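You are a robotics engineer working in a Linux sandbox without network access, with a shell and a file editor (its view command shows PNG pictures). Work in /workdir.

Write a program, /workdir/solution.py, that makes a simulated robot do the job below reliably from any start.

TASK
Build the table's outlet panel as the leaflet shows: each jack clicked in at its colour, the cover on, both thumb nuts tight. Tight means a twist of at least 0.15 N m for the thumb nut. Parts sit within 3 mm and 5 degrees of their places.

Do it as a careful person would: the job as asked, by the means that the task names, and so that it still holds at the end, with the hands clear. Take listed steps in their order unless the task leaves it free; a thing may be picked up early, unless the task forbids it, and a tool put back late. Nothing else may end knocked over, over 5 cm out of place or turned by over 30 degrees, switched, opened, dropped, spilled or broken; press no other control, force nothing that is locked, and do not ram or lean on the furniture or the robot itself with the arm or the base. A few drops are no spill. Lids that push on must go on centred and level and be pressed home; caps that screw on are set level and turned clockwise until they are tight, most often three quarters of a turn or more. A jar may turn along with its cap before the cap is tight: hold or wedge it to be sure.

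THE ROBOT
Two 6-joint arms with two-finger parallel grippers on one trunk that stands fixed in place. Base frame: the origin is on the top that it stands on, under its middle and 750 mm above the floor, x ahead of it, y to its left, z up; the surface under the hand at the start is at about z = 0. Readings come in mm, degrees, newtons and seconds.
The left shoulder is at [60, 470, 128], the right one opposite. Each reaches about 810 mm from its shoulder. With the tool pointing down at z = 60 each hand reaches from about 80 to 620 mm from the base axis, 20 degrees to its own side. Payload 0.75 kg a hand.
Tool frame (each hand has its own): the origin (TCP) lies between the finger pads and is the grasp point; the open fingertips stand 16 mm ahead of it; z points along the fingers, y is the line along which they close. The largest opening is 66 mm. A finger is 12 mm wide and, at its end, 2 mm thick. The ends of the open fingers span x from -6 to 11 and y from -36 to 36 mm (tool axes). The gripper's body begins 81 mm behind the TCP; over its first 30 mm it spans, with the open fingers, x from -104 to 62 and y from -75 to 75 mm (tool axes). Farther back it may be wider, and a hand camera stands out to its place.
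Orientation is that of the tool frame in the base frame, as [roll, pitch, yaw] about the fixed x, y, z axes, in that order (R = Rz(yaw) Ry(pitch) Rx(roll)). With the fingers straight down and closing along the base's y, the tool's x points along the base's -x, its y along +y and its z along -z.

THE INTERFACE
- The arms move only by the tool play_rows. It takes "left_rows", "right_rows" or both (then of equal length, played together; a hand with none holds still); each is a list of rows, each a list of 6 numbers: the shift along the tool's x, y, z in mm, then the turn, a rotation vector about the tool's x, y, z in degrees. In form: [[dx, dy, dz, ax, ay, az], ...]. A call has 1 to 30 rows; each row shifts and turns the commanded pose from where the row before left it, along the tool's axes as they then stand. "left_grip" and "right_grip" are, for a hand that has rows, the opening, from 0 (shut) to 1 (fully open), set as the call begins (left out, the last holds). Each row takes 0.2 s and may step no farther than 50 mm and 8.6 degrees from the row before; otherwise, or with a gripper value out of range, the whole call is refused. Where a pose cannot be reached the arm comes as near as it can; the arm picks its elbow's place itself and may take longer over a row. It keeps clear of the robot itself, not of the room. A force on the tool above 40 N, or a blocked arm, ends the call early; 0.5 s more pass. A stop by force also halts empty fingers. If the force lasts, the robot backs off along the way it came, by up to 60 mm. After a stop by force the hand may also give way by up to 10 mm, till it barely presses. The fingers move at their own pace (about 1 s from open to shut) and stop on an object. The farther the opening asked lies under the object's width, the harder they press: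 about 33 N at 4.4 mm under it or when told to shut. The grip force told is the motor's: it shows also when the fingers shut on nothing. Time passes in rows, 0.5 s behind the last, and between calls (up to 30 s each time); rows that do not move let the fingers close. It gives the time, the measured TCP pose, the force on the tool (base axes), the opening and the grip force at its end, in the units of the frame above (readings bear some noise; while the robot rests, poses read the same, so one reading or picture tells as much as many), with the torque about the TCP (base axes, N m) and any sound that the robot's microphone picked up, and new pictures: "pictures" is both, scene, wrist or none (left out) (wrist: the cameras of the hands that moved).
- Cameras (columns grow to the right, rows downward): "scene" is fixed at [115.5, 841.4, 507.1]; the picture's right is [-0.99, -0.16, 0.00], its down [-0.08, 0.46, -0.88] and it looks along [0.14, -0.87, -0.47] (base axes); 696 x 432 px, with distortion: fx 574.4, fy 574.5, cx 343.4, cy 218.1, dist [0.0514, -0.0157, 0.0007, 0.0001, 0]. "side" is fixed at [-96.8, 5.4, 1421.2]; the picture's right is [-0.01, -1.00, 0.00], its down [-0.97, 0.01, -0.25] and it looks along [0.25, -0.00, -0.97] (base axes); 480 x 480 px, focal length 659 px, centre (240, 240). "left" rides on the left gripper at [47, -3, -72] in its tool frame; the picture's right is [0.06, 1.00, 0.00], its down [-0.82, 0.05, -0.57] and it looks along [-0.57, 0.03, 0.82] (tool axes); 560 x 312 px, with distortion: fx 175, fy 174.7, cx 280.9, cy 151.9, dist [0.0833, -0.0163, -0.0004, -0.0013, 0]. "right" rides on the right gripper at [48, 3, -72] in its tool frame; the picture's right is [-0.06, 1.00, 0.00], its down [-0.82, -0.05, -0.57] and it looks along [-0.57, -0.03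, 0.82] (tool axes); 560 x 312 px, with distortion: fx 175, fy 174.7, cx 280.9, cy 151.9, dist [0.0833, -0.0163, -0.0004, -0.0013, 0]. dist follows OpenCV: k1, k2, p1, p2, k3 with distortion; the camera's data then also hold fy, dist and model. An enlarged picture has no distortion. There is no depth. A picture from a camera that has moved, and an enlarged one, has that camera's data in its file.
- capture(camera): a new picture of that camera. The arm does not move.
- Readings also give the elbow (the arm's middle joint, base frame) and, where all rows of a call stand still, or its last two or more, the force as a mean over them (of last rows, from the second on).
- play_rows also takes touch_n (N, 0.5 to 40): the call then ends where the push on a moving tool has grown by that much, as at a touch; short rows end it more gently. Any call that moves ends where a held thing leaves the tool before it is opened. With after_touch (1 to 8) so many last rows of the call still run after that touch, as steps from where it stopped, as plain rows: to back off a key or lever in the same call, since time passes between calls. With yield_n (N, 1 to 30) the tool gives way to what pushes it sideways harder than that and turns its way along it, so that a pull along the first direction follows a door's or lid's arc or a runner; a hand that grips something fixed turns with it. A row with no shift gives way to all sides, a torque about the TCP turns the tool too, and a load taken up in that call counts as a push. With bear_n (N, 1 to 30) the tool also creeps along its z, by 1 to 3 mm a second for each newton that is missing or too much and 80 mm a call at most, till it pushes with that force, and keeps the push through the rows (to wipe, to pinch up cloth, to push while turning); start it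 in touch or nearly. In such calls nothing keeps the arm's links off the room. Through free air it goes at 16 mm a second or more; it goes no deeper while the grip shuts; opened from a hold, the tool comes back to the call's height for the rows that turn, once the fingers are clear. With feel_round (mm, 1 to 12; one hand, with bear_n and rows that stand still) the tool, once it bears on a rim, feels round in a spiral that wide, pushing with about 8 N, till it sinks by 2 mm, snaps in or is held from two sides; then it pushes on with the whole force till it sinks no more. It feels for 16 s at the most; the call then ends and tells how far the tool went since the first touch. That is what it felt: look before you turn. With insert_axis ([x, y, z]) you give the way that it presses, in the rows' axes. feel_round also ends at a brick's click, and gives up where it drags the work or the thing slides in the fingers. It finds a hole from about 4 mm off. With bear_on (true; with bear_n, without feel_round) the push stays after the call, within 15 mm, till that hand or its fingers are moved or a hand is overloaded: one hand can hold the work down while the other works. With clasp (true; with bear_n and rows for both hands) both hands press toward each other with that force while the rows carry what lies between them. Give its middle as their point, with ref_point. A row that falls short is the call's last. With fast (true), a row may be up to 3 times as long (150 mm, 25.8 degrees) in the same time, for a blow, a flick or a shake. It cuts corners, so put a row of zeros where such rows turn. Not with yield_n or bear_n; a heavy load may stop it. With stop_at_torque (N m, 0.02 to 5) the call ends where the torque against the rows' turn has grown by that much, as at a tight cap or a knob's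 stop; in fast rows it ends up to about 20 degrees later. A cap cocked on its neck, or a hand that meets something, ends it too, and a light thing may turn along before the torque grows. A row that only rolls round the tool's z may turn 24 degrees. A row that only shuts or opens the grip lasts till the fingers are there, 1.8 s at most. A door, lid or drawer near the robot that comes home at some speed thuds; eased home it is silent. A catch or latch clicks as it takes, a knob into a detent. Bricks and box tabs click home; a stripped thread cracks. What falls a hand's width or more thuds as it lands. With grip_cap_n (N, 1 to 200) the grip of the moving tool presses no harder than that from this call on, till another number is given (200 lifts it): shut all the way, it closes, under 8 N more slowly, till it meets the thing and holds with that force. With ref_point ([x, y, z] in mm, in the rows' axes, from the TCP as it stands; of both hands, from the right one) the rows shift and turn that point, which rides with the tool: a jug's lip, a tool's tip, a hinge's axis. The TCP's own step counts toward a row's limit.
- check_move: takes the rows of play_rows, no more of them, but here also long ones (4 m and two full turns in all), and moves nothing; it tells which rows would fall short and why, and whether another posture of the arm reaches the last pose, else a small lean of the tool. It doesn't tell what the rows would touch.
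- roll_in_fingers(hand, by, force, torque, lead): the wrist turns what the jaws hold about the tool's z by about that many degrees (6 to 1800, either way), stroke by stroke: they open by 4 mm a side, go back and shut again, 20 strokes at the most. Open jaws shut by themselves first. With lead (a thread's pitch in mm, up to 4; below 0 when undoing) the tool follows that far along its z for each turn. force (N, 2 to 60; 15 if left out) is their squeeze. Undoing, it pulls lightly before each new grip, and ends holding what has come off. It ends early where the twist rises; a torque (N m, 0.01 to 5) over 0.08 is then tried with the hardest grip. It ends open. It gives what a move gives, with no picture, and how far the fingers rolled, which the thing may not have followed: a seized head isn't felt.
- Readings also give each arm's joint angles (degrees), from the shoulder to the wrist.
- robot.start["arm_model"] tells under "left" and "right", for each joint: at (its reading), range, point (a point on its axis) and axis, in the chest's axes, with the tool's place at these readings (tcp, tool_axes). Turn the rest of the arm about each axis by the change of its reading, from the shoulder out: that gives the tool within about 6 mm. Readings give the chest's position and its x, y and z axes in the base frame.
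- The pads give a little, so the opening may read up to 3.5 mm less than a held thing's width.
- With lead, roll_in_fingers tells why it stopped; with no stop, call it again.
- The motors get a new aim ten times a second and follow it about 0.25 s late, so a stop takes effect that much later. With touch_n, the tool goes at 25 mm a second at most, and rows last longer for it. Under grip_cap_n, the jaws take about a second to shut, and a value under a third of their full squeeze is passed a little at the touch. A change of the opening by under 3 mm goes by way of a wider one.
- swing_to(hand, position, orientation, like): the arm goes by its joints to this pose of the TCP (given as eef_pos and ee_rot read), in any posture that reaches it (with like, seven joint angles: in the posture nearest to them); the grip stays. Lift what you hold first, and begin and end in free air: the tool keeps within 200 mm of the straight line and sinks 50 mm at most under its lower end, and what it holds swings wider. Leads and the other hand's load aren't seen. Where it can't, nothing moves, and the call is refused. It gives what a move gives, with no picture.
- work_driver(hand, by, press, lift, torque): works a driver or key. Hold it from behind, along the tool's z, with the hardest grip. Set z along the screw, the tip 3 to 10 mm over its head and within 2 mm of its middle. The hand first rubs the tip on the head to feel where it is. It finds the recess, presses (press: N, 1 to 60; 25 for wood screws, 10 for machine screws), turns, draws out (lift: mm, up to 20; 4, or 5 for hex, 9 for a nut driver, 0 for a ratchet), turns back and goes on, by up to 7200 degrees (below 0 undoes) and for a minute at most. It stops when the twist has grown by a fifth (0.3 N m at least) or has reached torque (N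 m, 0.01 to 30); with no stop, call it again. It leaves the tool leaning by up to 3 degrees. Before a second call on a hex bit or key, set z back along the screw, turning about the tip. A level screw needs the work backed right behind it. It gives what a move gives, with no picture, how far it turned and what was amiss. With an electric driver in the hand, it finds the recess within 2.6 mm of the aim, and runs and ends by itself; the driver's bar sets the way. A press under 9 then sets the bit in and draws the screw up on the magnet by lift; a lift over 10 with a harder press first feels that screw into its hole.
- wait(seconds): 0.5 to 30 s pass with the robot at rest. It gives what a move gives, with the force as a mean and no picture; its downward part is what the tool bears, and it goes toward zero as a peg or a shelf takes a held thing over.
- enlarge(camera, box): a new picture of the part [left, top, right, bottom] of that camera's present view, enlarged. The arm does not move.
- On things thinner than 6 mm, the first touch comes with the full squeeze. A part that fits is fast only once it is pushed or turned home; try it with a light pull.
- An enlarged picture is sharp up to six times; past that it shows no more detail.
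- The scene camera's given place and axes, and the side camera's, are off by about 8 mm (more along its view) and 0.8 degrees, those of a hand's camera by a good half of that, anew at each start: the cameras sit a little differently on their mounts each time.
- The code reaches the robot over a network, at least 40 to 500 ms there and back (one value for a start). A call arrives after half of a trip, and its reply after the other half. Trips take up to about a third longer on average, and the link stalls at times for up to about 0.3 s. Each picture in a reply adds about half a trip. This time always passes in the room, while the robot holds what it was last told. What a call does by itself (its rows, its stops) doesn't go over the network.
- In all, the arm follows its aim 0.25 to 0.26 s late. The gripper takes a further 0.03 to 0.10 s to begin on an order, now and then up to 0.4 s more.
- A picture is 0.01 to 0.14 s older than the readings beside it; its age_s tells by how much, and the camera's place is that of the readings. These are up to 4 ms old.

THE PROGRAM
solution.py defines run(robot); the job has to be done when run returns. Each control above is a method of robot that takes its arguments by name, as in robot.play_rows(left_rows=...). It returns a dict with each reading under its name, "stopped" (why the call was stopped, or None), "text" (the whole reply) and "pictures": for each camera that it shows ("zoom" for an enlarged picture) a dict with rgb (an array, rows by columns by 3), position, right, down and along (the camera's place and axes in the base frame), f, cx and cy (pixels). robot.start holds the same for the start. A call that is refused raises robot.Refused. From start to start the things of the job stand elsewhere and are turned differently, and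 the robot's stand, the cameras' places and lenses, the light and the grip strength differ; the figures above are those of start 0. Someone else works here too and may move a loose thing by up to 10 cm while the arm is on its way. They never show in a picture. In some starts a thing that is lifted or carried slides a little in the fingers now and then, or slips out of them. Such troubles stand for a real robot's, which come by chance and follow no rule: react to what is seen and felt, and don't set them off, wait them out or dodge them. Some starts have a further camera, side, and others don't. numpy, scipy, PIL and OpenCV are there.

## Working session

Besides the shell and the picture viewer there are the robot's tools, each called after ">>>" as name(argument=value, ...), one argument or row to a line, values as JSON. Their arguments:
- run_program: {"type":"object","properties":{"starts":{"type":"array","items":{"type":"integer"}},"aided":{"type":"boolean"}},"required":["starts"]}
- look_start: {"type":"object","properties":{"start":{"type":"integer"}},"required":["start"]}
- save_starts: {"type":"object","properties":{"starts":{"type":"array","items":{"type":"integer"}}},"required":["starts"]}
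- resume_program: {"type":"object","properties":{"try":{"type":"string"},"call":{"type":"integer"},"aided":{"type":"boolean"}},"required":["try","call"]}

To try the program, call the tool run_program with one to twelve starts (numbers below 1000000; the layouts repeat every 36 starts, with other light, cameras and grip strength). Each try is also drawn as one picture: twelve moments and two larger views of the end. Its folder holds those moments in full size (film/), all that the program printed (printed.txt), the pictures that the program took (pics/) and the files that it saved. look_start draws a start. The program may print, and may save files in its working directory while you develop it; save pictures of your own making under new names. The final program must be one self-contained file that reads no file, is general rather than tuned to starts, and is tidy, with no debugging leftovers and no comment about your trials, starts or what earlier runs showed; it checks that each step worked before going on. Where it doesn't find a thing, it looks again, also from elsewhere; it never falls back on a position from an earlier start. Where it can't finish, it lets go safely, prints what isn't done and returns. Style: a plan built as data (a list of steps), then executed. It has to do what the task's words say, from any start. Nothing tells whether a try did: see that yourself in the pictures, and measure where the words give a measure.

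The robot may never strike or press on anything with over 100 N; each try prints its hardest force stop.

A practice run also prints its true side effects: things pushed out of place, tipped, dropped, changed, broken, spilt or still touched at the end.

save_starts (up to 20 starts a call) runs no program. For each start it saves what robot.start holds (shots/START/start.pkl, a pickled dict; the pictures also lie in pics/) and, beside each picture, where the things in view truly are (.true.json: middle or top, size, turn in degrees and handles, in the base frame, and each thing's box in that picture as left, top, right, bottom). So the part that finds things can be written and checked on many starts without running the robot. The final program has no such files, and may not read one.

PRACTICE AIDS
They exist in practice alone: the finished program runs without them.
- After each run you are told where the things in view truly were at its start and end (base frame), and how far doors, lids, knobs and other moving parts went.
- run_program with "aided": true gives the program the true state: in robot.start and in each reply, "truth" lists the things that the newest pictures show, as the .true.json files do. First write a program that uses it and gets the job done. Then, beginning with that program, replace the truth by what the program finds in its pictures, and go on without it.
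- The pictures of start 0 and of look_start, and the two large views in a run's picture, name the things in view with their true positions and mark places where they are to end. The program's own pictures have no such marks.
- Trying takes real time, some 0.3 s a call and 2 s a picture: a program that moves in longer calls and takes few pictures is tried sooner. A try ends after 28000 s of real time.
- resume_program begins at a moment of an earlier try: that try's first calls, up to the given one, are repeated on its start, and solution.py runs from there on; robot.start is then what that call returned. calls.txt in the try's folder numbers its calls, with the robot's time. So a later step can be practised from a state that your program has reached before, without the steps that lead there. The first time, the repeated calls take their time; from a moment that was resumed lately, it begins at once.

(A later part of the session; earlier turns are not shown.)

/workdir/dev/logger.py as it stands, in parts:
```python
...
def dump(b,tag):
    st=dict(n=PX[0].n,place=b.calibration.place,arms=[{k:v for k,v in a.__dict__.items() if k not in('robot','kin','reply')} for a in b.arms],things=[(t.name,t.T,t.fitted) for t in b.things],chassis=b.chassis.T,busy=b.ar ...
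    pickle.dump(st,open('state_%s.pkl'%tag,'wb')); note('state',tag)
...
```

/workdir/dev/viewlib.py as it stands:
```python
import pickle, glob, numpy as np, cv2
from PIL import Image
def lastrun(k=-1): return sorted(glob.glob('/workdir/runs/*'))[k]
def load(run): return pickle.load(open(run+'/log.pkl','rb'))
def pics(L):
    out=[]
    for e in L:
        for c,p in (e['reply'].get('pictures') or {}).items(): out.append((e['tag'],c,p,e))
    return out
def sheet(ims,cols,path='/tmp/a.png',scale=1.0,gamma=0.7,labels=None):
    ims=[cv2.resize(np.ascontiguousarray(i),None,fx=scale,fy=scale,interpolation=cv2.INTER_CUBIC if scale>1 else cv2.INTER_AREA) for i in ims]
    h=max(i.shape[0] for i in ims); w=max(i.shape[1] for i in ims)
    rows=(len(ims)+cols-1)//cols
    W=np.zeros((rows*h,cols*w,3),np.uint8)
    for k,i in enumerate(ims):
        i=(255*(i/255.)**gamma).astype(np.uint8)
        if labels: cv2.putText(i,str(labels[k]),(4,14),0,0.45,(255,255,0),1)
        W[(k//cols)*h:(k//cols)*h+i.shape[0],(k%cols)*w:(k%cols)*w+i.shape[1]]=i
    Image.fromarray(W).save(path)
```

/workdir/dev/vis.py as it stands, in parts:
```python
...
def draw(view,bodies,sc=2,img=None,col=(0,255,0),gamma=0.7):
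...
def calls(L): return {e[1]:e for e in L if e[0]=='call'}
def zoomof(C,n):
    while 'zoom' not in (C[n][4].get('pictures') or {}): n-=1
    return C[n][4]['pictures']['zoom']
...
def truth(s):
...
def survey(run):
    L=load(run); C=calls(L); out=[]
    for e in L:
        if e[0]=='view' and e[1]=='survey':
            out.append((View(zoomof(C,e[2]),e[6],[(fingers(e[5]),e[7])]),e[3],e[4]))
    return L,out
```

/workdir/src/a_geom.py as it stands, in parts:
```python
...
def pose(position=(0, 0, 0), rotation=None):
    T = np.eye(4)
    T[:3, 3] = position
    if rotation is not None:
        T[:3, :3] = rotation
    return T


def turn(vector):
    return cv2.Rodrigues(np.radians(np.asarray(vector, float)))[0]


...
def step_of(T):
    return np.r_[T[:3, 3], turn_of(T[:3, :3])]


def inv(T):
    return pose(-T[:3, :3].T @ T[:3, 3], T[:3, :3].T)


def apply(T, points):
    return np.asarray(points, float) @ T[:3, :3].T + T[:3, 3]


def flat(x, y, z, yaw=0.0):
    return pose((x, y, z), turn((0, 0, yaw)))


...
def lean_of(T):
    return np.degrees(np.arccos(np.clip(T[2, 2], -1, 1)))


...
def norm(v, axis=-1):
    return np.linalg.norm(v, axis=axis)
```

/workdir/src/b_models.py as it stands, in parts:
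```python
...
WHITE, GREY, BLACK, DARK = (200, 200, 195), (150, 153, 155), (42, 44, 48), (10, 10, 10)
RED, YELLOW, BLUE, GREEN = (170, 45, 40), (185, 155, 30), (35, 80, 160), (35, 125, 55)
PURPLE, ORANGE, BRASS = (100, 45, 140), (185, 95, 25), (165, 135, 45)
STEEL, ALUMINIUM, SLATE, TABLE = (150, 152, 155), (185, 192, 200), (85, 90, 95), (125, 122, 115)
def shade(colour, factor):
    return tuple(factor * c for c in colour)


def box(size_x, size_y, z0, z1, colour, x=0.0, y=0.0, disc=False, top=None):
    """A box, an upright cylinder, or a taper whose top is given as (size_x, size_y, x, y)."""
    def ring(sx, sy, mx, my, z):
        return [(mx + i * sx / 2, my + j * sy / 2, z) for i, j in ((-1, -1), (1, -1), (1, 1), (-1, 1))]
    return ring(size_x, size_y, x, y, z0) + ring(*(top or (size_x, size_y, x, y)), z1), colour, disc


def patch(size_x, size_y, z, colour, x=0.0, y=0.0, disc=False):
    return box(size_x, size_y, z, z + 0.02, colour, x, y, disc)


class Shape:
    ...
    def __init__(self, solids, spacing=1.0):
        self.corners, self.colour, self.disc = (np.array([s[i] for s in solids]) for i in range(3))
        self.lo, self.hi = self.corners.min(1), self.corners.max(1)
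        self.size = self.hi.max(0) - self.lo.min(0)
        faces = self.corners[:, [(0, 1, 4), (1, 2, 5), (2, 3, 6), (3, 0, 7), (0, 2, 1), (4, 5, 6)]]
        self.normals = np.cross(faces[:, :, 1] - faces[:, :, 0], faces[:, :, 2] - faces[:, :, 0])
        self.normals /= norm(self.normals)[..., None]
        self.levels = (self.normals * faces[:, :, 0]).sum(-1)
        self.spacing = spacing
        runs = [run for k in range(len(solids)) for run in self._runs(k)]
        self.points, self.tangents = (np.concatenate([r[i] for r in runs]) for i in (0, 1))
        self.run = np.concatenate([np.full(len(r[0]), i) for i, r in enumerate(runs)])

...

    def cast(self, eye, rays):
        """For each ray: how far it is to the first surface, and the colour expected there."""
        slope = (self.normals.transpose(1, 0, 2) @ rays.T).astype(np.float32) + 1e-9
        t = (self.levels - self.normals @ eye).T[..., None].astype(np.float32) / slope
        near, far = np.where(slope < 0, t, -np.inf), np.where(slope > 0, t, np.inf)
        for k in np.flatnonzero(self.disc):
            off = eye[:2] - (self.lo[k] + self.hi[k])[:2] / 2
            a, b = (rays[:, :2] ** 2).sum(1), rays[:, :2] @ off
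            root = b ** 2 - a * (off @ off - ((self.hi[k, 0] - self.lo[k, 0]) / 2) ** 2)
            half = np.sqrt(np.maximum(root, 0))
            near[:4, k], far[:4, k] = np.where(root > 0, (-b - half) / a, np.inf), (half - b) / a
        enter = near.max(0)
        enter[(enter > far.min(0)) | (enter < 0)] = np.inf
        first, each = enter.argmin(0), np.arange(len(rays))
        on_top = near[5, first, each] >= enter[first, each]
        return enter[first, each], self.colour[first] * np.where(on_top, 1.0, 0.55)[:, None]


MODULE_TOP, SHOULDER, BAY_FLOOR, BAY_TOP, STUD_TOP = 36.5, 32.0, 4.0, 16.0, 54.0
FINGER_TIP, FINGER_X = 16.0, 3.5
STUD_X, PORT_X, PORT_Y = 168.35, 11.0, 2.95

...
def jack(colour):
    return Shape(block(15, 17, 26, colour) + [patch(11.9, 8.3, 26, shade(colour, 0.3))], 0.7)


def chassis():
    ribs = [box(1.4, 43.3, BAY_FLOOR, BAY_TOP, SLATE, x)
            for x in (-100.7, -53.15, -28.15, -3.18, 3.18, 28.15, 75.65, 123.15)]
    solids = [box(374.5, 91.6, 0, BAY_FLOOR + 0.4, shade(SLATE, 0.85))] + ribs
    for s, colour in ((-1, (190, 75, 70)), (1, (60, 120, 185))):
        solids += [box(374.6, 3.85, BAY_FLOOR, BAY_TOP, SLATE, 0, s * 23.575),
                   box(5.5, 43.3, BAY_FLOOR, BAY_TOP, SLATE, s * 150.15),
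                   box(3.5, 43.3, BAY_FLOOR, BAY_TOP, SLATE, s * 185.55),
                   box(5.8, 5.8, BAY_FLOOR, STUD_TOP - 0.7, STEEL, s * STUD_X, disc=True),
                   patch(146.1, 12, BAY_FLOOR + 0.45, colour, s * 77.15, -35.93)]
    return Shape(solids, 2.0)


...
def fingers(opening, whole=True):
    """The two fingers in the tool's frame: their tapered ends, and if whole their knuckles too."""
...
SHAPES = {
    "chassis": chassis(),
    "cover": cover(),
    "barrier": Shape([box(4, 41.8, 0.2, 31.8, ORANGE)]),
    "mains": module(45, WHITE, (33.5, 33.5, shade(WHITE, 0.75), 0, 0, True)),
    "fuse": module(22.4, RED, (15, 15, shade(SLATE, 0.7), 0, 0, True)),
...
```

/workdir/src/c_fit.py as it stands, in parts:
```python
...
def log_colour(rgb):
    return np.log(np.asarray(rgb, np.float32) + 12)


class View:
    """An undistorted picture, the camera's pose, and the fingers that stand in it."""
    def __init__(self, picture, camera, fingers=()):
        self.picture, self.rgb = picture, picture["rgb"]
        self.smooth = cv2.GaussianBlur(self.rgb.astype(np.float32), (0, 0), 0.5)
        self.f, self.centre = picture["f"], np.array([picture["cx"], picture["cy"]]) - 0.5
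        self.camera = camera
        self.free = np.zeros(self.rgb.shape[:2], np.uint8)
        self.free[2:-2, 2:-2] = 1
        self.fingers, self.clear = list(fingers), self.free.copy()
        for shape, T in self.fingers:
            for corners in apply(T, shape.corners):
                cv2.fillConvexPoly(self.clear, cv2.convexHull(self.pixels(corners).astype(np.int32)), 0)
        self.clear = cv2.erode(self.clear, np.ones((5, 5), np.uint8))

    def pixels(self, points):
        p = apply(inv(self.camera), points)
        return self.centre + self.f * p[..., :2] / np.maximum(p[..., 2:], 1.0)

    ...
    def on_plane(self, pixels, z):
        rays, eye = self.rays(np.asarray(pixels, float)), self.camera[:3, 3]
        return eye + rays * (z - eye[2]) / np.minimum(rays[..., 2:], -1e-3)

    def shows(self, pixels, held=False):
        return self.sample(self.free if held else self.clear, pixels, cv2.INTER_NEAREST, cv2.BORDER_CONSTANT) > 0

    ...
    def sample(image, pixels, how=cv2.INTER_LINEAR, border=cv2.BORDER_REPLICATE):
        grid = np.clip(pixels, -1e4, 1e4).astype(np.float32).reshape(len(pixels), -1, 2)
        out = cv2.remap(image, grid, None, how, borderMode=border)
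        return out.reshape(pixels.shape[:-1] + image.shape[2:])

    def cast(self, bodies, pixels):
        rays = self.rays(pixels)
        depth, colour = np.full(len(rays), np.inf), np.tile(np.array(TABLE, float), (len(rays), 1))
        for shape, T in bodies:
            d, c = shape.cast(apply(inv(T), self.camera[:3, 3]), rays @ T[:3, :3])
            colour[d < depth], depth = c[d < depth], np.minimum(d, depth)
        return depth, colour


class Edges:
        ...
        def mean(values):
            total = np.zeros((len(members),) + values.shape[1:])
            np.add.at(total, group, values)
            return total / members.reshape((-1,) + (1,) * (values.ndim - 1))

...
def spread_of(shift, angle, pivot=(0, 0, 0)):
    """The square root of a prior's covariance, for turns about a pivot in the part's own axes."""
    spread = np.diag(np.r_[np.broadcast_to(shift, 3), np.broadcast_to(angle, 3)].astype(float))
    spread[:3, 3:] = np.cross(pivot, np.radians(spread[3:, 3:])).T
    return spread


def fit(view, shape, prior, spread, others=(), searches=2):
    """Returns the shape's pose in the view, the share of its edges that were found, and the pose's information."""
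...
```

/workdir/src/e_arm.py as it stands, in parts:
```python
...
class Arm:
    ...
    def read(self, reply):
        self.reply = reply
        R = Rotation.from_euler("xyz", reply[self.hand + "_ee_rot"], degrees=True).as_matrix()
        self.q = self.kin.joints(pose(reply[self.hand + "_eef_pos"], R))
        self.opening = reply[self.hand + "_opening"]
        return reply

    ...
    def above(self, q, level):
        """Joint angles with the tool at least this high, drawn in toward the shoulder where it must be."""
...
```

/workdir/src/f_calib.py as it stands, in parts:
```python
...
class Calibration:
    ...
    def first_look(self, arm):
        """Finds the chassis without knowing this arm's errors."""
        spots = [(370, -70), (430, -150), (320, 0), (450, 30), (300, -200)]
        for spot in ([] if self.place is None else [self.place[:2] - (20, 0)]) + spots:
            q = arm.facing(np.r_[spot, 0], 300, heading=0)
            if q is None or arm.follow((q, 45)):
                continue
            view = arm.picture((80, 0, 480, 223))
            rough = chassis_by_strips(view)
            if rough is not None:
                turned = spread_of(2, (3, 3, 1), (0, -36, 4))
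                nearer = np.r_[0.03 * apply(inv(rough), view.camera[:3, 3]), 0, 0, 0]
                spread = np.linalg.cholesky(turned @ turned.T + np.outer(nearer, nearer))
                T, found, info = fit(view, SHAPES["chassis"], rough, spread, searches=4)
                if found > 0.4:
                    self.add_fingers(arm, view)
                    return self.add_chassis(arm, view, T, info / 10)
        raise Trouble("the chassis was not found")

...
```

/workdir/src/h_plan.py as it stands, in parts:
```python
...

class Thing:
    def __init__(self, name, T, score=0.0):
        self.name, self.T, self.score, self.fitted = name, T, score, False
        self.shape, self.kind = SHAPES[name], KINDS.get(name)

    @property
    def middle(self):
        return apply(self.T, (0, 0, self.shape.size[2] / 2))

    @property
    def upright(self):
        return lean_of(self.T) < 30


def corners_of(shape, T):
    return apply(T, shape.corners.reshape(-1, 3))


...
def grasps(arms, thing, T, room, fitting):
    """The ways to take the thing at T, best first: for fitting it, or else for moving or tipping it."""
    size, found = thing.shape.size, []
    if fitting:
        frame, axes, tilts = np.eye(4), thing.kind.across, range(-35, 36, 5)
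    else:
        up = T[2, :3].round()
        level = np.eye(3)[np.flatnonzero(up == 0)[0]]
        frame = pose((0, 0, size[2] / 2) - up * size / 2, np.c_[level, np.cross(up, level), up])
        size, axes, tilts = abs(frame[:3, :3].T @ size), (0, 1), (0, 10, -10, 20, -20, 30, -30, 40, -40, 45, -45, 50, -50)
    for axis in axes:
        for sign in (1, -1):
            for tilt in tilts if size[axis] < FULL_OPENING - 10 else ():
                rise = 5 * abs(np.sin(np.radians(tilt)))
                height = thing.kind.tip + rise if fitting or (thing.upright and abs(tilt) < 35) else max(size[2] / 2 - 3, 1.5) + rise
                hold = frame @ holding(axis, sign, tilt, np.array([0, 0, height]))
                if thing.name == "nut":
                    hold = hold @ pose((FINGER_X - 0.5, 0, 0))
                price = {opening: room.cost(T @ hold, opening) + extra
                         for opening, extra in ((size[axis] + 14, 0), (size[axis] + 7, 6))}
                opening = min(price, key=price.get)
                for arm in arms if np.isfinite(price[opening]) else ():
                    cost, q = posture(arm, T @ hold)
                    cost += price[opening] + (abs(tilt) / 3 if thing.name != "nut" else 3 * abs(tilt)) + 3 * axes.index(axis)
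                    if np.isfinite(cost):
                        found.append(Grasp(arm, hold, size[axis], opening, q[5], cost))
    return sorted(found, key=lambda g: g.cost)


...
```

View /tmp/a.png

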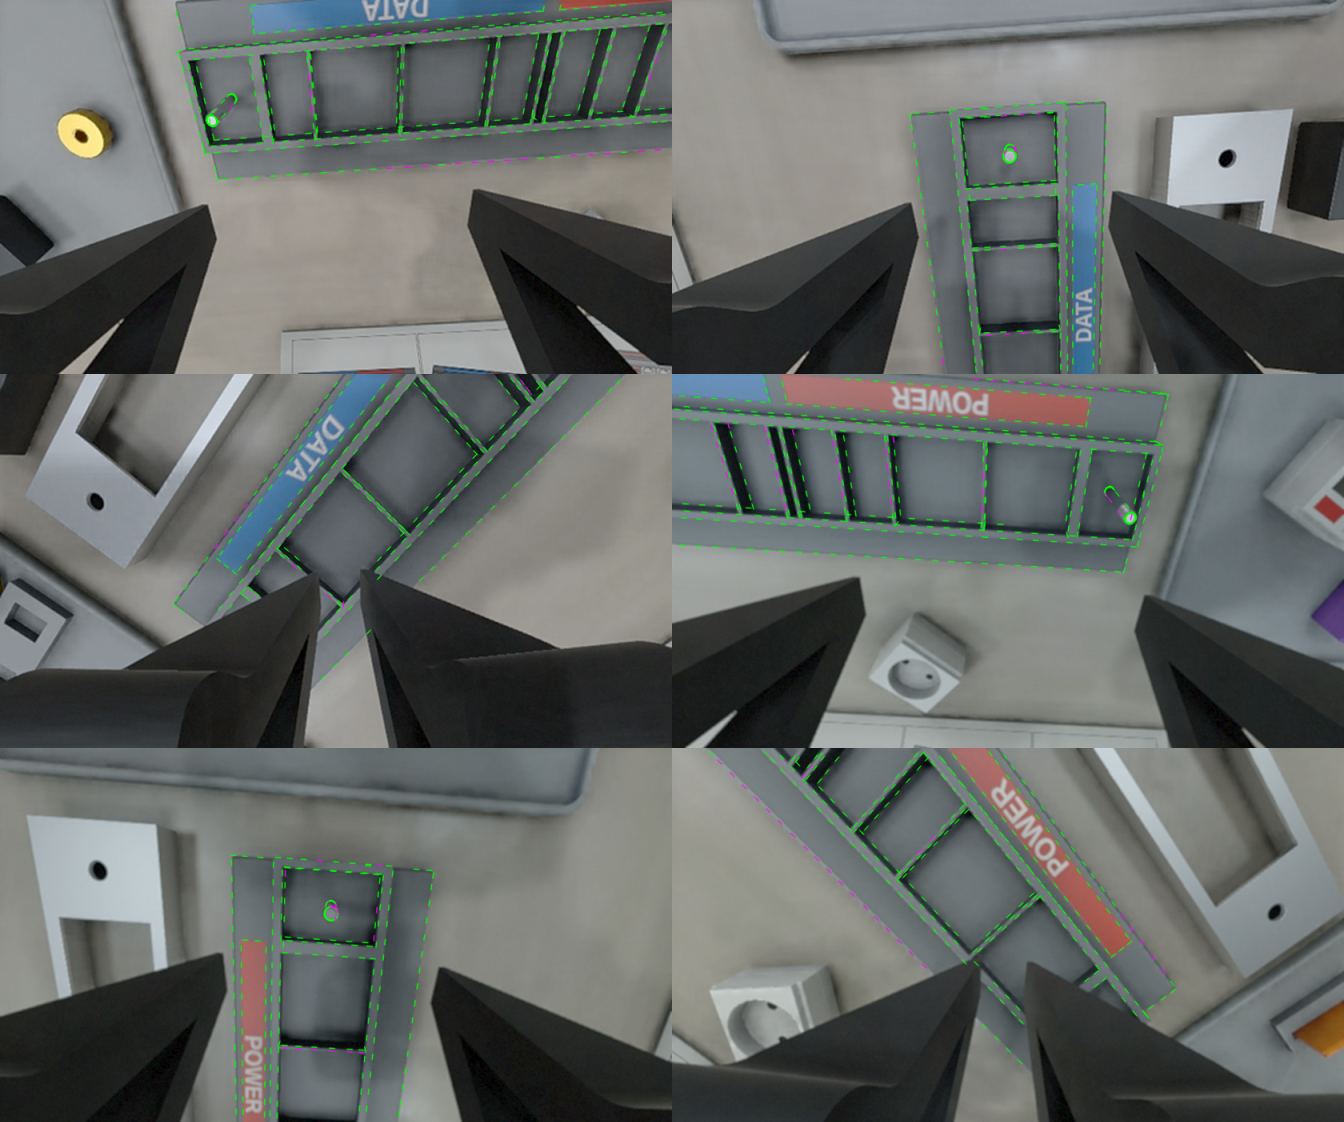

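```bash
cd /workdir/dev && cat > t19.py <<'E'
from vis import *
L=load('/workdir/runs/011_start0'); C=calls(L); ims=[]
for e in L:
    if e[0]=='fit' and e[1] in (75,79,99,128,153,177,199,207) and e[2] not in (None,'chassis'):
        v=View(zoomof(C,e[1]),e[3],[(fingers(o),T) for o,T in e[8]]); T=e[5][0]
        if e[5][1]<.58: continue
        im=draw(v,[(SHAPES[e[2]],T)],sc=2,gamma=.55); h,w=im.shape[:2]; ims.append(im[h//2-230:h//2+270,w//2-250:w//2+250]); print(e[1],e[2],step_of(inv(e[8][0][1])@T)[:3],v.rgb.shape,v.f)
sheet(ims,4,gamma=1,scale=.7)
E
python3 t19.py
```

```text
75 barrier [ 9.76 -0.44 37.9 ] (312, 560, 3) 335.8
79 barrier [ 9.29 -0.52 38.54] (312, 560, 3) 335.8
99 mains [ 3.35 -0.11 30.26] (312, 560, 3) 335.8
128 mains [14.7  -0.19 31.05] (312, 560, 3) 335.8
153 fuse [ 1.22  0.09 31.76] (312, 560, 3) 335.8
177 charger [ 0.77 -0.07 32.91] (312, 560, 3) 335.8
199 video [ 0.53  0.01 32.97] (312, 560, 3) 335.8
207 video [ 4.71  0.07 33.41] (312, 560, 3) 335.8
```

View /tmp/a.png

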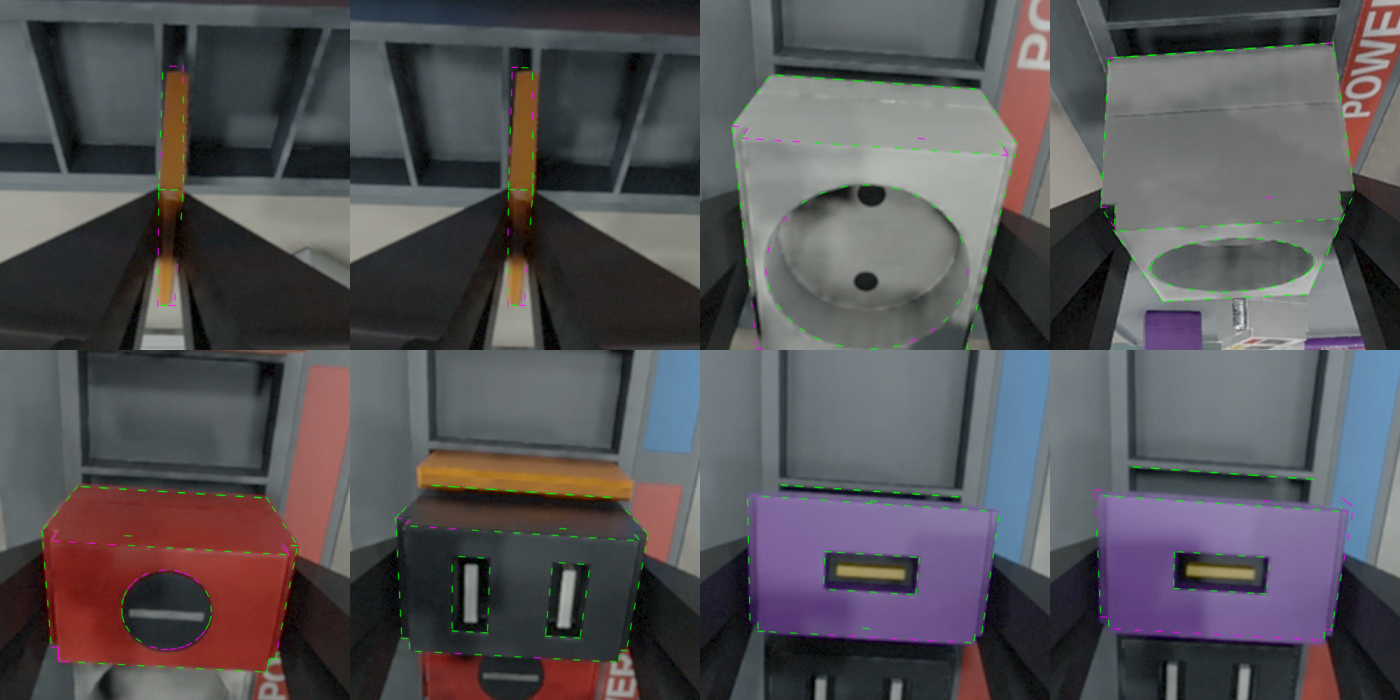

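```bash
cd /workdir && python3 - <<'E'
import re
s=open('src/b_models.py').read()
s=s.replace("36.5, 32.0, 4.0, 16.0, 54.0","36.5, 32.0, 8.0, 19.7, 54.0").replace("box(5.8, 5.8, BAY_FLOOR, STUD_TOP - 0.7, STEEL","box(4.7, 4.7, BAY_FLOOR, STUD_TOP + 0.4, STEEL").replace("STUD_X, PORT_X, PORT_Y = 168.35","STUD_X, PORT_X, PORT_Y = 168.45")
open('src/b_models.py','w').write(s)
s=open('src/f_calib.py').read()
s=s.replace("(0, -36, 4))","(0, -36, BAY_FLOOR))")
open('src/f_calib.py','w').write(s)
E
cat dev/e6.py; cd dev; cat > t20.py <<'E'
from vis import *
L,V=survey('/workdir/runs/010_start4')
sheet([v.rgb for v,h,q in V[:12]],3,gamma=.8,scale=.8)
E
python3 t20.py
```

```text
def run(robot):
    robot=Proxy(robot); t0=time.time()
    arms=[Arm(robot,h) for h in('left','right')]
    _fit=fit
    def logfit(view,shape,*a,**k):
        r=_fit(view,shape,*a,**k); LOG.append(('fit',robot.n,[n for n,s in SHAPES.items() if s is shape],view.camera,a[0],r)); return r
    globals()['fit']=logfit
    cal=Calibration(arms)
    try:
        for a in arms: a.sync()
        arms[0].park()
        for a in arms[::-1]:
            cal.first_look(a); cal.tour(a); a.park()
        print(' '.join('%.2f'%e[5][1] for e in LOG if e[0]=='fit' and e[2]),'|',' '.join('%.1f'%e[5][1] for e in LOG if e[0]=='fit' and not e[2]))
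        print(cal.place,'t',robot.t,round(time.time()-t0),round(time.process_time()))
        LOG.append(('cal',cal.place,[(a.errors,a.mount) for a in arms],[(a.hand,q,b,r) for a,q,b,r in cal.views]))
        for a,s in zip(arms,(1,-1)):
            a.sync()
            spots=[(170,-15),(170,-70),(360,-75),(360,-45),(360,-10),(540,-10),(540,-33),(550,-55),(540,-77)]
            if s<0: spots=[(170,80),(170,30),(360,20),(540,15)]+spots
            for r,az in spots:
                P=np.r_[a.kin.shoulder[:2]+about_z(az*s)[:2,0]*r,20]
                a.follow((a.facing(P,300),45)); v=a.picture(WIDE_BOX); LOG.append(('view','survey',robot.n,a.hand,a.q.copy(),a.opening,v.camera,a.tool))
            a.park()
    except Exception: traceback.print_exc()
    save()
```

View /tmp/a.png

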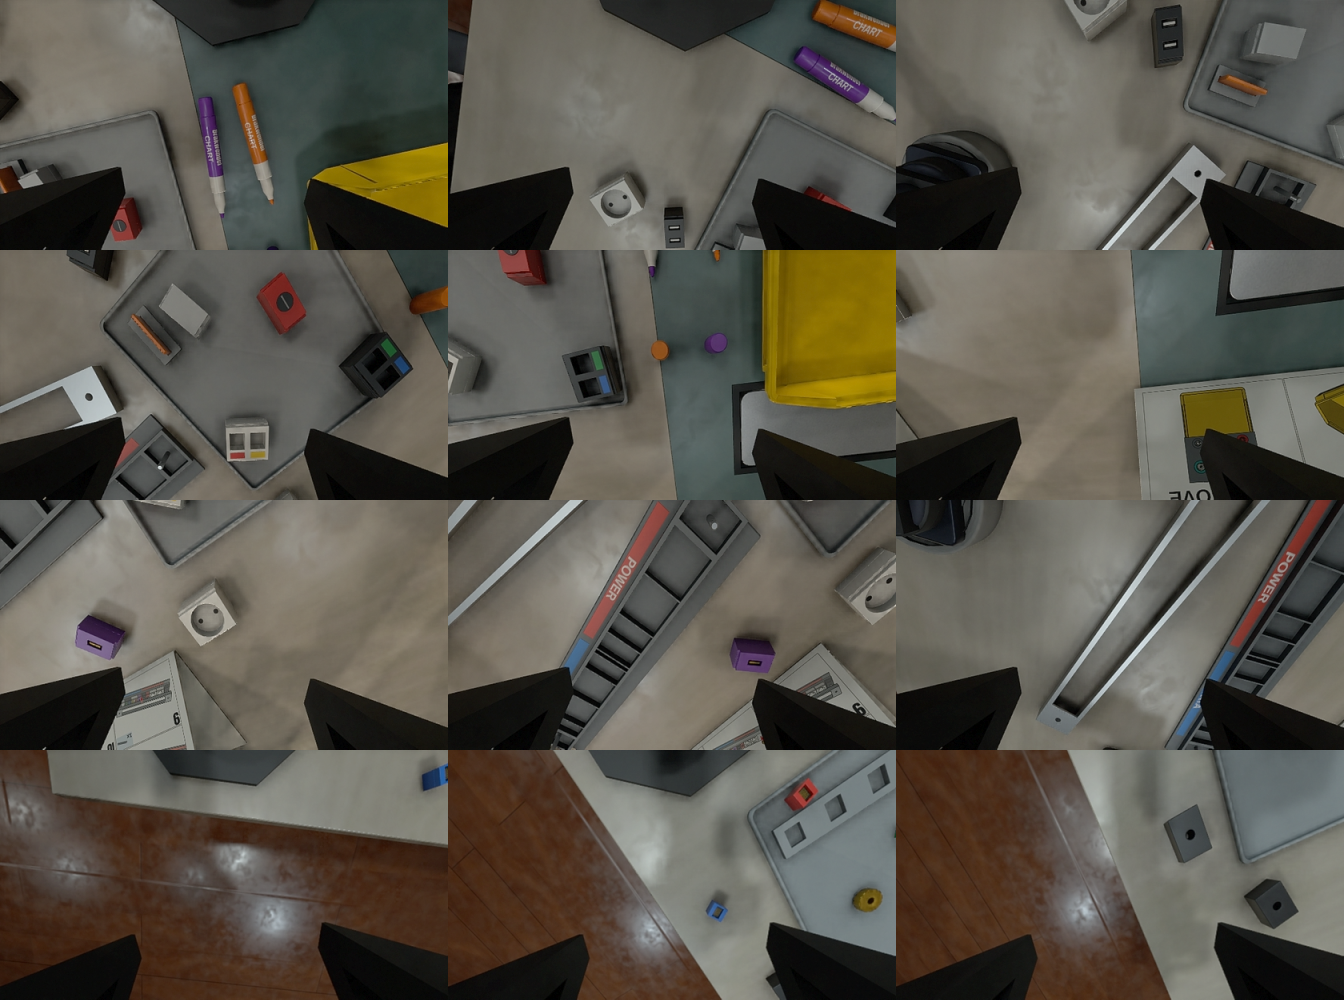

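```bash
cd /workdir && python3 - <<'E'
s=open('src/b_models.py').read()
s=s.replace('''    def cast(self, eye, rays):
        """For each ray: how far it is to the first surface, and the colour expected there."""''','''    def cast(self, eye, rays, up):
        """For each ray: how far it is to the first surface, and the colour expected there under light from above."""''')
s=s.replace('''        on_top = near[5, first, each] >= enter[first, each]
        return enter[first, each], self.colour[first] * np.where(on_top, 1.0, 0.55)[:, None]''','''        lit = self.normals[first, near[:, first, each].argmax(0)] @ up > 0.8
        return enter[first, each], self.colour[first] * np.where(lit, 1.0, 0.55)[:, None]''')
open('src/b_models.py','w').write(s)
s=open('src/c_fit.py').read()
s=s.replace("rays @ T[:3, :3])","rays @ T[:3, :3], T[2, :3])")
open('src/c_fit.py','w').write(s)
E
cd dev; cat > data.py <<'E'
from vis import *
RUNS={0:'010_start0',3:'010_start3',4:'010_start4',9:'010_start9',11:'010_start11',16:'010_start16',13:'009_start13'}
def dataset(s):
    L,V=survey('/workdir/runs/'+RUNS[s]); C=calls(L); up=pose((0,0,4))
    cal=[e for e in L if e[0]=='cal'][0]; ch=flat(*cal[1][:2],0,cal[1][2]); g={'left':[],'right':[]}
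    for e in L:
        if e[0]=='fit' and e[2]==['chassis'] and e[5][1]>.6:
            n=e[1]
            while 'zoom' not in (C[n][4].get('pictures') or {}): n-=1
            v=View(zoomof(C,n),e[3]); T=e[5][0]@pose((0,0,-4)); P=apply(T,[(x,38,8.4) for x in range(-180,181,5)]); uv=v.pixels(P)
            ok=v.shows(uv)&(uv[:,1]<150)
            if ok.sum()>5: g[C[n][3]['camera']].append(np.median(v.sample(v.smooth,uv[ok]),0))
    G={h:np.median(g[h],0) for h in g}
    tr=truth(s); off=ch[:3,3]-tr[0][1][:3,3]
    out=[]
    for v,h,q in V:
        p=dict(v.picture); p['rgb']=np.clip(p['rgb']*(np.array([80,83,86])/G[h]),0,255).astype(np.float32)
        out.append(View(p,up@v.camera,[(sh,up@T) for sh,T in v.fingers]))
    return out,ch,[(n,pose(off)@T,t) for n,T,t in tr[1:]],G,g
if __name__=='__main__':
    S={}
    for s in RUNS:
        V,ch,tr,G,g=dataset(s); print(s,G['left'].round(),G['right'].round(),'spread %.2f %.2f'%tuple(np.std(np.log(np.array(g[h]).mean(1))) for h in g))
        for n,T,t in tr:
            if t: continue
            sh=SHAPES[n]
            for v in V:
                P=sh.size*(0,0,1)+np.array([(x,y,0) for x in np.linspace(-.42,.42,12) for y in np.linspace(-.38,.38,12)])*sh.size
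                if n=='cover': P=np.array([(x,y,24) for x in (-180,-156,156,180) for y in (-15,0,15)])
                ok=v.shows(v.pixels(apply(T,P)))
                if ok.mean()<(.99 if n!='cover' else .4): continue
                T2,f,_=fit(v,sh,T,spread_of((4,4,2),(.5,.5,2)))
                uv=v.pixels(apply(T2,P))[ok]; exp=v.cast([(sh,T2)],uv)[1]; obs=v.sample(v.smooth,uv); main=norm(exp-sh.colour[1 if len(sh.colour)>1 and n!='cover' else 0])<1
                S.setdefault((n,'f'),[]).append(f)
                for c in set(map(tuple,exp)):
                    m=(exp==c).all(1)
                    if m.sum()>=5 and f>.5: S.setdefault((n,tuple(int(x) for x in c)),[]).append(np.median(obs[m],0))
    for k in sorted(S,key=str):
        a=np.array(S[k])
        if k[1]=='f': print(k[0],'found',np.percentile(a,[0,10,50]),len(a)); continue
        l=log_colour(a); lum=l.mean(1); c=l-lum[:,None]
        print('   ',k,np.median(a,0).round(),'lum',np.percentile(lum-np.median(lum),[0,10,90,100]),'chroma dev',np.percentile(norm(c-np.median(c,0)),[50,90,100]))
E
python3 data.py
```

```text
0 [61. 69. 72.] [49. 54. 58.] spread 0.16 0.13
3 [ 90.  96. 100.] [76. 78. 79.] spread 0.13 0.12
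4 [60. 63. 62.] [42. 48. 49.] spread 0.15 0.17
9 [67. 72. 77.] [45. 50. 55.] spread 0.20 0.12
11 [69. 72. 76.] [51. 53. 58.] spread 0.18 0.15
16 [57. 61. 65.] [61. 69. 75.] spread 0.17 0.15
13 [59. 63. 70.] [57. 64. 72.] spread 0.14 0.12
barrier found [0.53 0.61 0.76] 18
    ('barrier', (185, 95, 25)) [161.  88.  44.] lum [-0.15 -0.07  0.19  0.29] chroma dev [0.11 0.37 0.67]
black carrier found [0.92 0.92 0.97] 7
    ('black carrier', (18, 19, 21)) [11. 12. 12.] lum [-0.52 -0.4   0.53  0.73] chroma dev [0.03 0.04 0.05]
    ('black carrier', (35, 125, 55)) [ 47. 111.  61.] lum [-0.29 -0.16  0.17  0.33] chroma dev [0.05 0.13 0.17]
    ('black carrier', (35, 80, 160)) [ 50.  78. 139.] lum [-0.27 -0.17  0.16  0.28] chroma dev [0.03 0.2  0.24]
    ('black carrier', (42, 44, 48)) [48. 50. 51.] lum [-0.39 -0.37  0.22  0.28] chroma dev [0.02 0.02 0.02]
blank found [0.77 0.8  0.86] 10
    ('blank', (150, 153, 155)) [141. 140. 142.] lum [-0.11 -0.1   0.07  0.1 ] chroma dev [0.01 0.02 0.04]
blue jack found [0.67 0.8  0.99] 16
    ('blue jack', (10, 24, 48)) [66. 76. 73.] lum [-0.21 -0.17  0.2   0.32] chroma dev [0.1  0.16 0.37]
    ('blue jack', (35, 80, 160)) [ 82. 131. 218.] lum [-0.22 -0.2   0.24  0.35] chroma dev [0.1  0.25 0.35]
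charger found [0.74 0.86 0.94] 13
    ('charger', (10, 10, 10)) [44. 44. 45.] lum [-0.6  -0.53  0.53  0.74] chroma dev [0.02 0.03 0.04]
    ('charger', (42, 44, 48)) [47. 47. 52.] lum [-0.49 -0.39  0.26  0.36] chroma dev [0.02 0.04 0.05]
cover found [0.84 0.88 0.96] 41
    ('cover', (185, 192, 200)) [205. 203. 206.] lum [-0.52 -0.35  0.21  0.21] chroma dev [0.02 0.06 0.08]
end block found [0.84 0.9  0.99] 25
    ('end block', (10, 10, 10)) [11. 12. 14.] lum [-0.24 -0.23  0.63  1.11] chroma dev [0.04 0.05 0.06]
    ('end block', (42, 44, 48)) [71. 72. 74.] lum [-0.39 -0.32  0.39  0.45] chroma dev [0.02 0.04 0.1 ]
fuse found [0.66 0.89 0.96] 14
    ('fuse', (170, 45, 40)) [153.  45.  42.] lum [-0.25 -0.2   0.29  0.34] chroma dev [0.12 0.31 0.45]
    ('fuse', (59, 62, 66)) [55. 41. 43.] lum [-0.32 -0.23  0.33  0.35] chroma dev [0.06 0.14 0.27]
mains found [0.68 0.82 0.9 ] 23
    ('mains', (150, 150, 146)) [116. 109. 110.] lum [-0.35 -0.15  0.19  0.33] chroma dev [0.02 0.04 0.05]
    ('mains', (200, 200, 195)) [188. 181. 182.] lum [-0.34 -0.15  0.14  0.3 ] chroma dev [0.01 0.05 0.05]
red jack found [0.54 0.7  0.9 ] 13
    ('red jack', (170, 45, 40)) [236.  78.  70.] lum [-0.42 -0.34  0.37  0.39] chroma dev [0.21 0.3  0.34]
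    ('red jack', (51, 13, 12)) [101.  63.  37.] lum [-0.53 -0.37  0.23  0.3 ] chroma dev [0.17 0.28 0.29]
video found [0.57 0.67 0.97] 12
    ('video', (10, 10, 10)) [59. 40. 57.] lum [-0.35 -0.32  0.22  0.29] chroma dev [0.11 0.17 0.17]
    ('video', (100, 45, 140)) [107.  71. 138.] lum [-0.23 -0.15  0.17  0.28] chroma dev [0.07 0.14 0.18]
white carrier found [0.9  0.91 0.93] 9
    ('white carrier', (170, 45, 40)) [165.  72.  71.] lum [-0.14 -0.1   0.19  0.4 ] chroma dev [0.09 0.19 0.2 ]
    ('white carrier', (185, 155, 30)) [178. 151.  70.] lum [-0.12 -0.11  0.16  0.33] chroma dev [0.13 0.15 0.17]
    ('white carrier', (200, 200, 195)) [179. 176. 173.] lum [-0.09 -0.07  0.15  0.24] chroma dev [0.01 0.03 0.03]
    ('white carrier', (90, 90, 87)) [80. 76. 72.] lum [-0.35 -0.19  0.17  0.35] chroma dev [0.02 0.03 0.03]
yellow jack found [0.48 0.74 0.87] 13
    ('yellow jack', (185, 155, 30)) [253. 221.  71.] lum [-0.38 -0.33  0.17  0.19] chroma dev [0.26 0.34 0.48]
    ('yellow jack', (55, 46, 9)) [110.  87.  38.] lum [-0.51 -0.39  0.16  0.19] chroma dev [0.23 0.64 0.74]
```

```bash
cd /workdir && cat > src/g_find.py <<'E'
# ---------------------------------------------------------------- finding the parts

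PIXEL, LEVEL, SPAN = 1.5, 25.0, 190


class Thing:
    def __init__(self, name, T, score=0.0):
        self.name, self.shape, self.T, self.score, self.fitted = name, SHAPES[name], T, score, False

    @property
    def middle(self):
        return apply(self.T, (0, 0, self.shape.size[2] / 2))

    @property
    def upright(self):
        return lean_of(self.T) < 30

    def overlaps(self, other):
        for a, b in ((self, other), (other, self)):
            inside = abs(apply(inv(a.T), b.middle) - (0, 0, a.shape.size[2] / 2)) - a.shape.size / 2
            if inside.max() < b.shape.size.min() / 2 - 3:
                return True
        return False


def rests(name, lying):
    """The ways a part can rest: its pose under the middle of its upper face, and that face's size and height."""
    size = SHAPES[name].size
    if name == "cover":
        return [(pose((-167.85, 0, 0)), (38.8, 50.5, 24))]
    found = []
    for R in map(turn, [(0, 0, 0)] + lying * [(90, 0, 0), (0, 90, 0), (180, 0, 0)]):
        upper = abs(R @ size).round(1)
        found.append((pose((0, 0, upper[2] / 2) - R[:, 2] * size[2] / 2, R), tuple(upper)))
    return found


def likeness(seen, expected, brighter=0.0, slack=0.4):
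    """From 0 to 1: how well colours agree, given that light and sheen change brightness and pale the tint."""
    seen, expected = log_colour(seen), log_colour(expected)
    tint, wanted = (c - c.mean(-1, keepdims=True) for c in (seen, expected))
    scale = np.clip((tint * wanted).sum(-1) / ((wanted ** 2).sum(-1) + 1e-6), 0.55, 1.3)
    off = norm(tint - scale[..., None] * wanted) / (0.16 + 0.13 * norm(wanted))
    return 1 / (1 + off ** 2 + (((seen - expected).mean(-1) - brighter) / slack) ** 2)


def colour_match(view, shape, T):
    """How well the part's upper side has the colours that it should."""
    box_ = view.pixels(apply(T, shape.corners.reshape(-1, 3)))
    lo, hi = np.maximum(box_.min(0), 0), np.minimum(box_.max(0), view.rgb.shape[1::-1])
    uv = np.stack(np.meshgrid(*np.linspace(lo, hi, 24).T), -1).reshape(-1, 2)
    depth, expected = view.cast([(shape, T)], uv)
    lit = (abs(expected[:, None] - shape.colour).max(2) < 0.1).any(1)
    keep = view.shows(uv) & np.isfinite(depth) & lit
    if keep.sum() < 8:
        return 0.0
    seen = view.sample(view.even, uv[keep])
    brighter = np.median((log_colour(seen) - log_colour(expected[keep])).mean(1))
    return likeness(seen, expected[keep], brighter).mean() / (1 + (brighter / 0.7) ** 2)


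def outlines(view, sizes):
    """For each size of upper face: how well a rectangle's edges show at each place, and at which turn."""
    eye, centre = view.camera[:3, 3], view.on_plane(view.centre, LEVEL)
    grid = (np.arange(2 * SPAN + 1) - SPAN) * PIXEL
    plan = centre + np.stack(np.broadcast_arrays(grid[None], grid[:, None], 0), -1)
    uv = view.pixels(plan)
    colours, shown = view.sample(view.even, uv), view.shows(uv)
    image = cv2.GaussianBlur(log_colour(colours), (0, 0), 0.5)
    best = {size: np.zeros((2,) + shown.shape, np.float32) for size in sizes}
    for yaw in range(0, 180, 10):
        M = cv2.getRotationMatrix2D((SPAN, SPAN), yaw, 1)
        turned = cv2.warpAffine(image, M, shown.shape)
        seen = cv2.erode(cv2.warpAffine(shown.astype(np.float32), M, shown.shape), np.ones((3, 3)))
        slopes = [cv2.Sobel(turned, cv2.CV_32F, 1 - axis, axis, scale=1 / 8) * seen[..., None] for axis in (0, 1)]
        for size in sizes:
            half = np.array(size[:2]) / 2 / PIXEL * (eye[2] - LEVEL) / (eye[2] - size[2] - 2.5)
            sides = []
            for axis in (0, 1):
                length = int(half[1 - axis]) | 1
                along = cv2.blur(slopes[axis], (1, length)[::1 - 2 * axis])
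                edge = cv2.sqrt(cv2.transform(along * along, np.ones((1, 3))))
                edge = edge / (edge + 0.06)
                for a in (-1, 1):
                    shifts = [np.round((a * half[axis], b * half[1 - axis] / 2)[::1 - 2 * axis]).astype(int) for b in (-1, 1)]
                    sides.append(sum(np.roll(edge, -s, (1, 0)) for s in shifts) / 2)
            score = (sum(sides) / 4 + np.min(sides, 0)) / 2
            score = cv2.warpAffine(score, M, shown.shape, flags=cv2.WARP_INVERSE_MAP | cv2.INTER_LINEAR)
            better = score > best[size][0]
            best[size][0][better], best[size][1][better] = score[better], yaw
    return plan, colours, best


def guesses(view, wanted):
    """Poses at which the view may show the wanted parts, given as {name: may be lying}."""
    ways = [(name, rest, size) for name, lying in wanted.items() for rest, size in rests(name, lying)]
    plan, colours, best = outlines(view, {size for _, _, size in ways})
    eye, found = view.camera[:3, 3], []
    for name, rest, size in ways:
        shape, (score, yaws) = SHAPES[name], best[size]
        alike = likeness(colours, shape.main_colour, slack=0.6).astype(np.float32)
        score = score * cv2.GaussianBlur(alike, (0, 0), min(size[:2]) / PIXEL / 3) ** 0.5
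        peaks = np.argwhere((score == maximum_filter(score, 7)) & (score > 0.18))
        for row, column in peaks[np.argsort(-score[tuple(peaks.T)])][:5]:
            x, y, _ = eye + (plan[row, column] - eye) * (eye[2] - size[2] - 2.5) / (eye[2] - LEVEL)
            for flip in (0, 180):
                T = flat(x, y, 2.5, yaws[row, column] + flip) @ rest
                found.append((score[row, column] * colour_match(view, shape, T), name, T, view))
    return found


def resting_spread(T, shape, shift, angle, pivot=None):
    up = abs(T[2, :3])
    pivot = (0, 0, shape.size[2] / 2) if pivot is None else pivot
    return spread_of(shift + (2.5 - shift) * up, 0.6 + (angle - 0.6) * up, pivot)


def examine(view, name, T, shift, angle, others=(), pivot=None):
    """The part fitted to the view, with a score for its edges and colours."""
    shape = SHAPES[name]
    T, found, _ = fit(view, shape, T, resting_spread(T, shape, shift, angle, pivot), others, searches=3)
    return Thing(name, T, found * colour_match(view, shape, T) ** 0.5)


def find_parts(views, wanted, allowed):
    """The likely parts in the views, best first."""
    found = []
    pool = sorted((g for view in views for g in guesses(view, wanted) if allowed(Thing(*g[1:3]))), key=lambda g: -g[0])
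    for name in wanted:
        tried = []
        for score, _, T, view in (g for g in pool if g[1] == name):
            middle = Thing(name, T).middle
            if len(tried) == 16 or sum(norm(middle - m) < 12 for m in tried) >= 6:
                continue
            tried.append(middle)
            found.append(examine(view, name, T, 2, 4, pivot=(167.85, 0, 24) if name == "cover" else None))
            found[-1].first = score
    return sorted(found, key=lambda thing: -thing.score)
E
python3 - <<'E'
s=open('/workdir/src/h_plan.py').read()
a=s.index("class Thing:"); b=s.index("def corners_of")
s=s[:a]+s[b:]
s=s.replace("thing.kind","KINDS[thing.name]")
open('/workdir/src/h_plan.py','w').write(s)
s=open('/workdir/src/i_work.py').read()
s=s.replace("thing.kind","KINDS[thing.name]")
open('/workdir/src/i_work.py','w').write(s)
s=open('/workdir/src/b_models.py').read()
s=s.replace("        self.size = self.hi.max(0) - self.lo.min(0)\n","        self.size = self.hi.max(0) - self.lo.min(0)\n        self.main_colour = self.colour[(self.hi - self.lo).prod(1).argmax()]\n")
s=s.replace("patch(11.9, 8.3, 26, shade(colour, 0.3))","patch(11.9, 8.3, 26, tuple(0.25 * np.array(colour) + (25, 22, 8)))")
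s=s.replace("RED, YELLOW, BLUE, GREEN = (170, 45, 40), (185, 155, 30), (35, 80, 160), (35, 125, 55)","RED, YELLOW, BLUE, GREEN = (165, 48, 44), (185, 158, 42), (48, 85, 150), (42, 120, 58)")
s=s.replace("PURPLE, ORANGE, BRASS = (100, 45, 140), (185, 95, 25)","PURPLE, ORANGE, BRASS = (105, 60, 140), (170, 90, 35)")
open('/workdir/src/b_models.py','w').write(s)
s=open('/workdir/src/c_fit.py').read()
s=s.replace('''    def pixels(self, points):''','''    @property
    def even(self):
        """The picture with its light made like that of the table's colour."""
        if self._even is None:
            some = self.smooth[self.clear > 0][::37]
            plain = some[np.ptp(log_colour(some), axis=1) < 0.35].mean(1)
            self._even = self.smooth * np.mean(TABLE) / (np.percentile(plain, 65) if len(plain) > 100 else 100)
        return self._even

    def pixels(self, points):''',1).replace("        self.camera = camera\n","        self.camera, self._even = camera, None\n")
open('/workdir/src/c_fit.py','w').write(s)
E
cd dev; sed -i "s/        p=dict(v.picture); p\['rgb'\]=.*/        p=v.picture/" data.py
cat > t21.py <<'E'
from data import *
import sys,time
for s in map(int,sys.argv[1:]):
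    V,ch,tr,G,g=dataset(s); t0=time.time()
    wanted={n:('jack' in n) for n in SHAPES if n!='chassis'}
    C=Thing('chassis',ch)
    F=find_parts(V,wanted,lambda t:not C.overlaps(t) and 0<t.middle[0]<620)
    pickle.dump([(t.name,t.T,t.score,t.first) for t in F],open('/tmp/F%d.pkl'%s,'wb'))
    print('start',s,'%.0fs'%(time.time()-t0))
    for n in wanted:
        mine=[]
        for t in F:
            if t.name==n and all(norm(t.middle-m.middle)>12 for m in mine): mine.append(t)
        def tag(t):
            d=[(norm((t.middle-Thing(m,T).middle)[:2]),m) for m,T,_ in tr]; d,m=min(d)
            return '%.2f/%.2f%s%s'%(t.score,t.first,'' if t.upright else 'L','*' if d<12 and m==n else '='+m[:5] if d<15 else '(%d,%d)'%tuple(t.middle[:2]))
        print('  %-14s'%n,' '.join(tag(t) for t in mine[:4]))
E
OMP_NUM_THREADS=1 python3 t21.py 0 > /tmp/o0 & OMP_NUM_THREADS=1 python3 t21.py 9; wait; cat /tmp/o0
```

```text
start 9 106s
  cover          0.92/0.65* 0.72/0.38(243,-57) 0.47/0.33=black 0.45/0.52(239,257)
  barrier        0.84/0.65* 0.69/0.41(263,443) 0.61/0.45(226,440)
  mains          0.87/0.46* 0.76/0.54* 0.40/0.30(275,-250) 0.37/0.38(248,93)
  fuse           0.92/0.49* 0.24/0.19* 0.23/0.18(471,-654) 0.19/0.18(234,-653)
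  charger        0.77/0.34* 0.33/0.33=end b 0.33/0.38=end b 0.32/0.33(620,-164)
  video          0.85/0.45* 0.51/0.24(266,401) 0.29/0.20(250,405)
  blank          0.65/0.61=mains 0.63/0.52=mains 0.51/0.53=mains 0.50/0.53(224,-249)
  white carrier  0.84/0.32* 0.49/0.34=mains 0.36/0.40=mains 0.26/0.24(558,-213)
  black carrier  0.85/0.33* 0.27/0.20=end b 0.26/0.18(617,-155) 0.25/0.25=end b
  end block      0.85/0.50* 0.56/0.37=black 0.34/0.36(617,-171) 0.33/0.36=end b
  red jack       0.71/0.44* 0.63/0.64L(139,36) 0.58/0.50L(112,33) 0.36/0.46L(113,15)
  yellow jack    0.59/0.44L(320,-368) 0.50/0.45L(347,-445) 0.45/0.36L(312,-382)
  blue jack      0.62/0.25L(247,-365) 0.56/0.34L* 0.42/0.39L* 0.39/0.31L(374,-540)
  green jack     0.84/0.62L(170,-352) 0.52/0.17L(247,-365) 0.46/0.33L(513,141)
  nut            0.66/0.52(348,-449) 0.48/0.23(321,-369) 0.37/0.13(614,-53) 0.32/0.14(274,452)
start 0 110s
  cover          0.92/0.67* 0.71/0.33(314,-28) 0.61/0.34(314,14) 0.55/0.60=red j
  barrier        0.60/0.74* 0.56/0.53(273,500) 0.51/0.47(314,503) 0.44/0.35=barri
  mains          0.84/0.48* 0.74/0.35* 0.62/0.35=white 0.54/0.33*
  fuse           0.75/0.29* 0.23/0.21(178,-633) 0.22/0.21(352,13) 0.08/0.25(166,-636)
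  charger        0.77/0.41* 0.53/0.45=end b 0.44/0.39=end b 0.33/0.37=end b
  video          0.87/0.44* 0.29/0.25* 0.26/0.22(285,466) 0.20/0.22=video
  blank          0.80/0.50* 0.56/0.59(291,-170) 0.54/0.50(549,341) 0.52/0.49=mains
  white carrier  0.83/0.42* 0.46/0.35=mains 0.42/0.28=mains 0.38/0.25=mains
  black carrier  0.82/0.41* 0.39/0.43=end b 0.29/0.37=end b 0.27/0.25=charg
  end block      0.92/0.56* 0.85/0.56* 0.41/0.40=charg 0.39/0.41=charg
  red jack       0.81/0.48* 0.64/0.58L=fuse 0.35/0.45L(190,193) 0.33/0.49L(185,205)
  yellow jack    0.62/0.43L(386,-364) 0.48/0.44(416,-265) 0.45/0.36L(423,-281)
  blue jack      0.78/0.31* 0.51/0.34L(148,96) 0.39/0.43L(225,-400) 0.16/0.27L(357,-26)
  green jack     0.47/0.39L(206,-322) 0.37/0.32L=black 0.34/0.29L(168,123) 0.33/0.29L(168,113)
  nut            0.64/0.58(424,-269) 0.61/0.44(384,-368) 0.36/0.16(310,511) 0.34/0.19=yello
```

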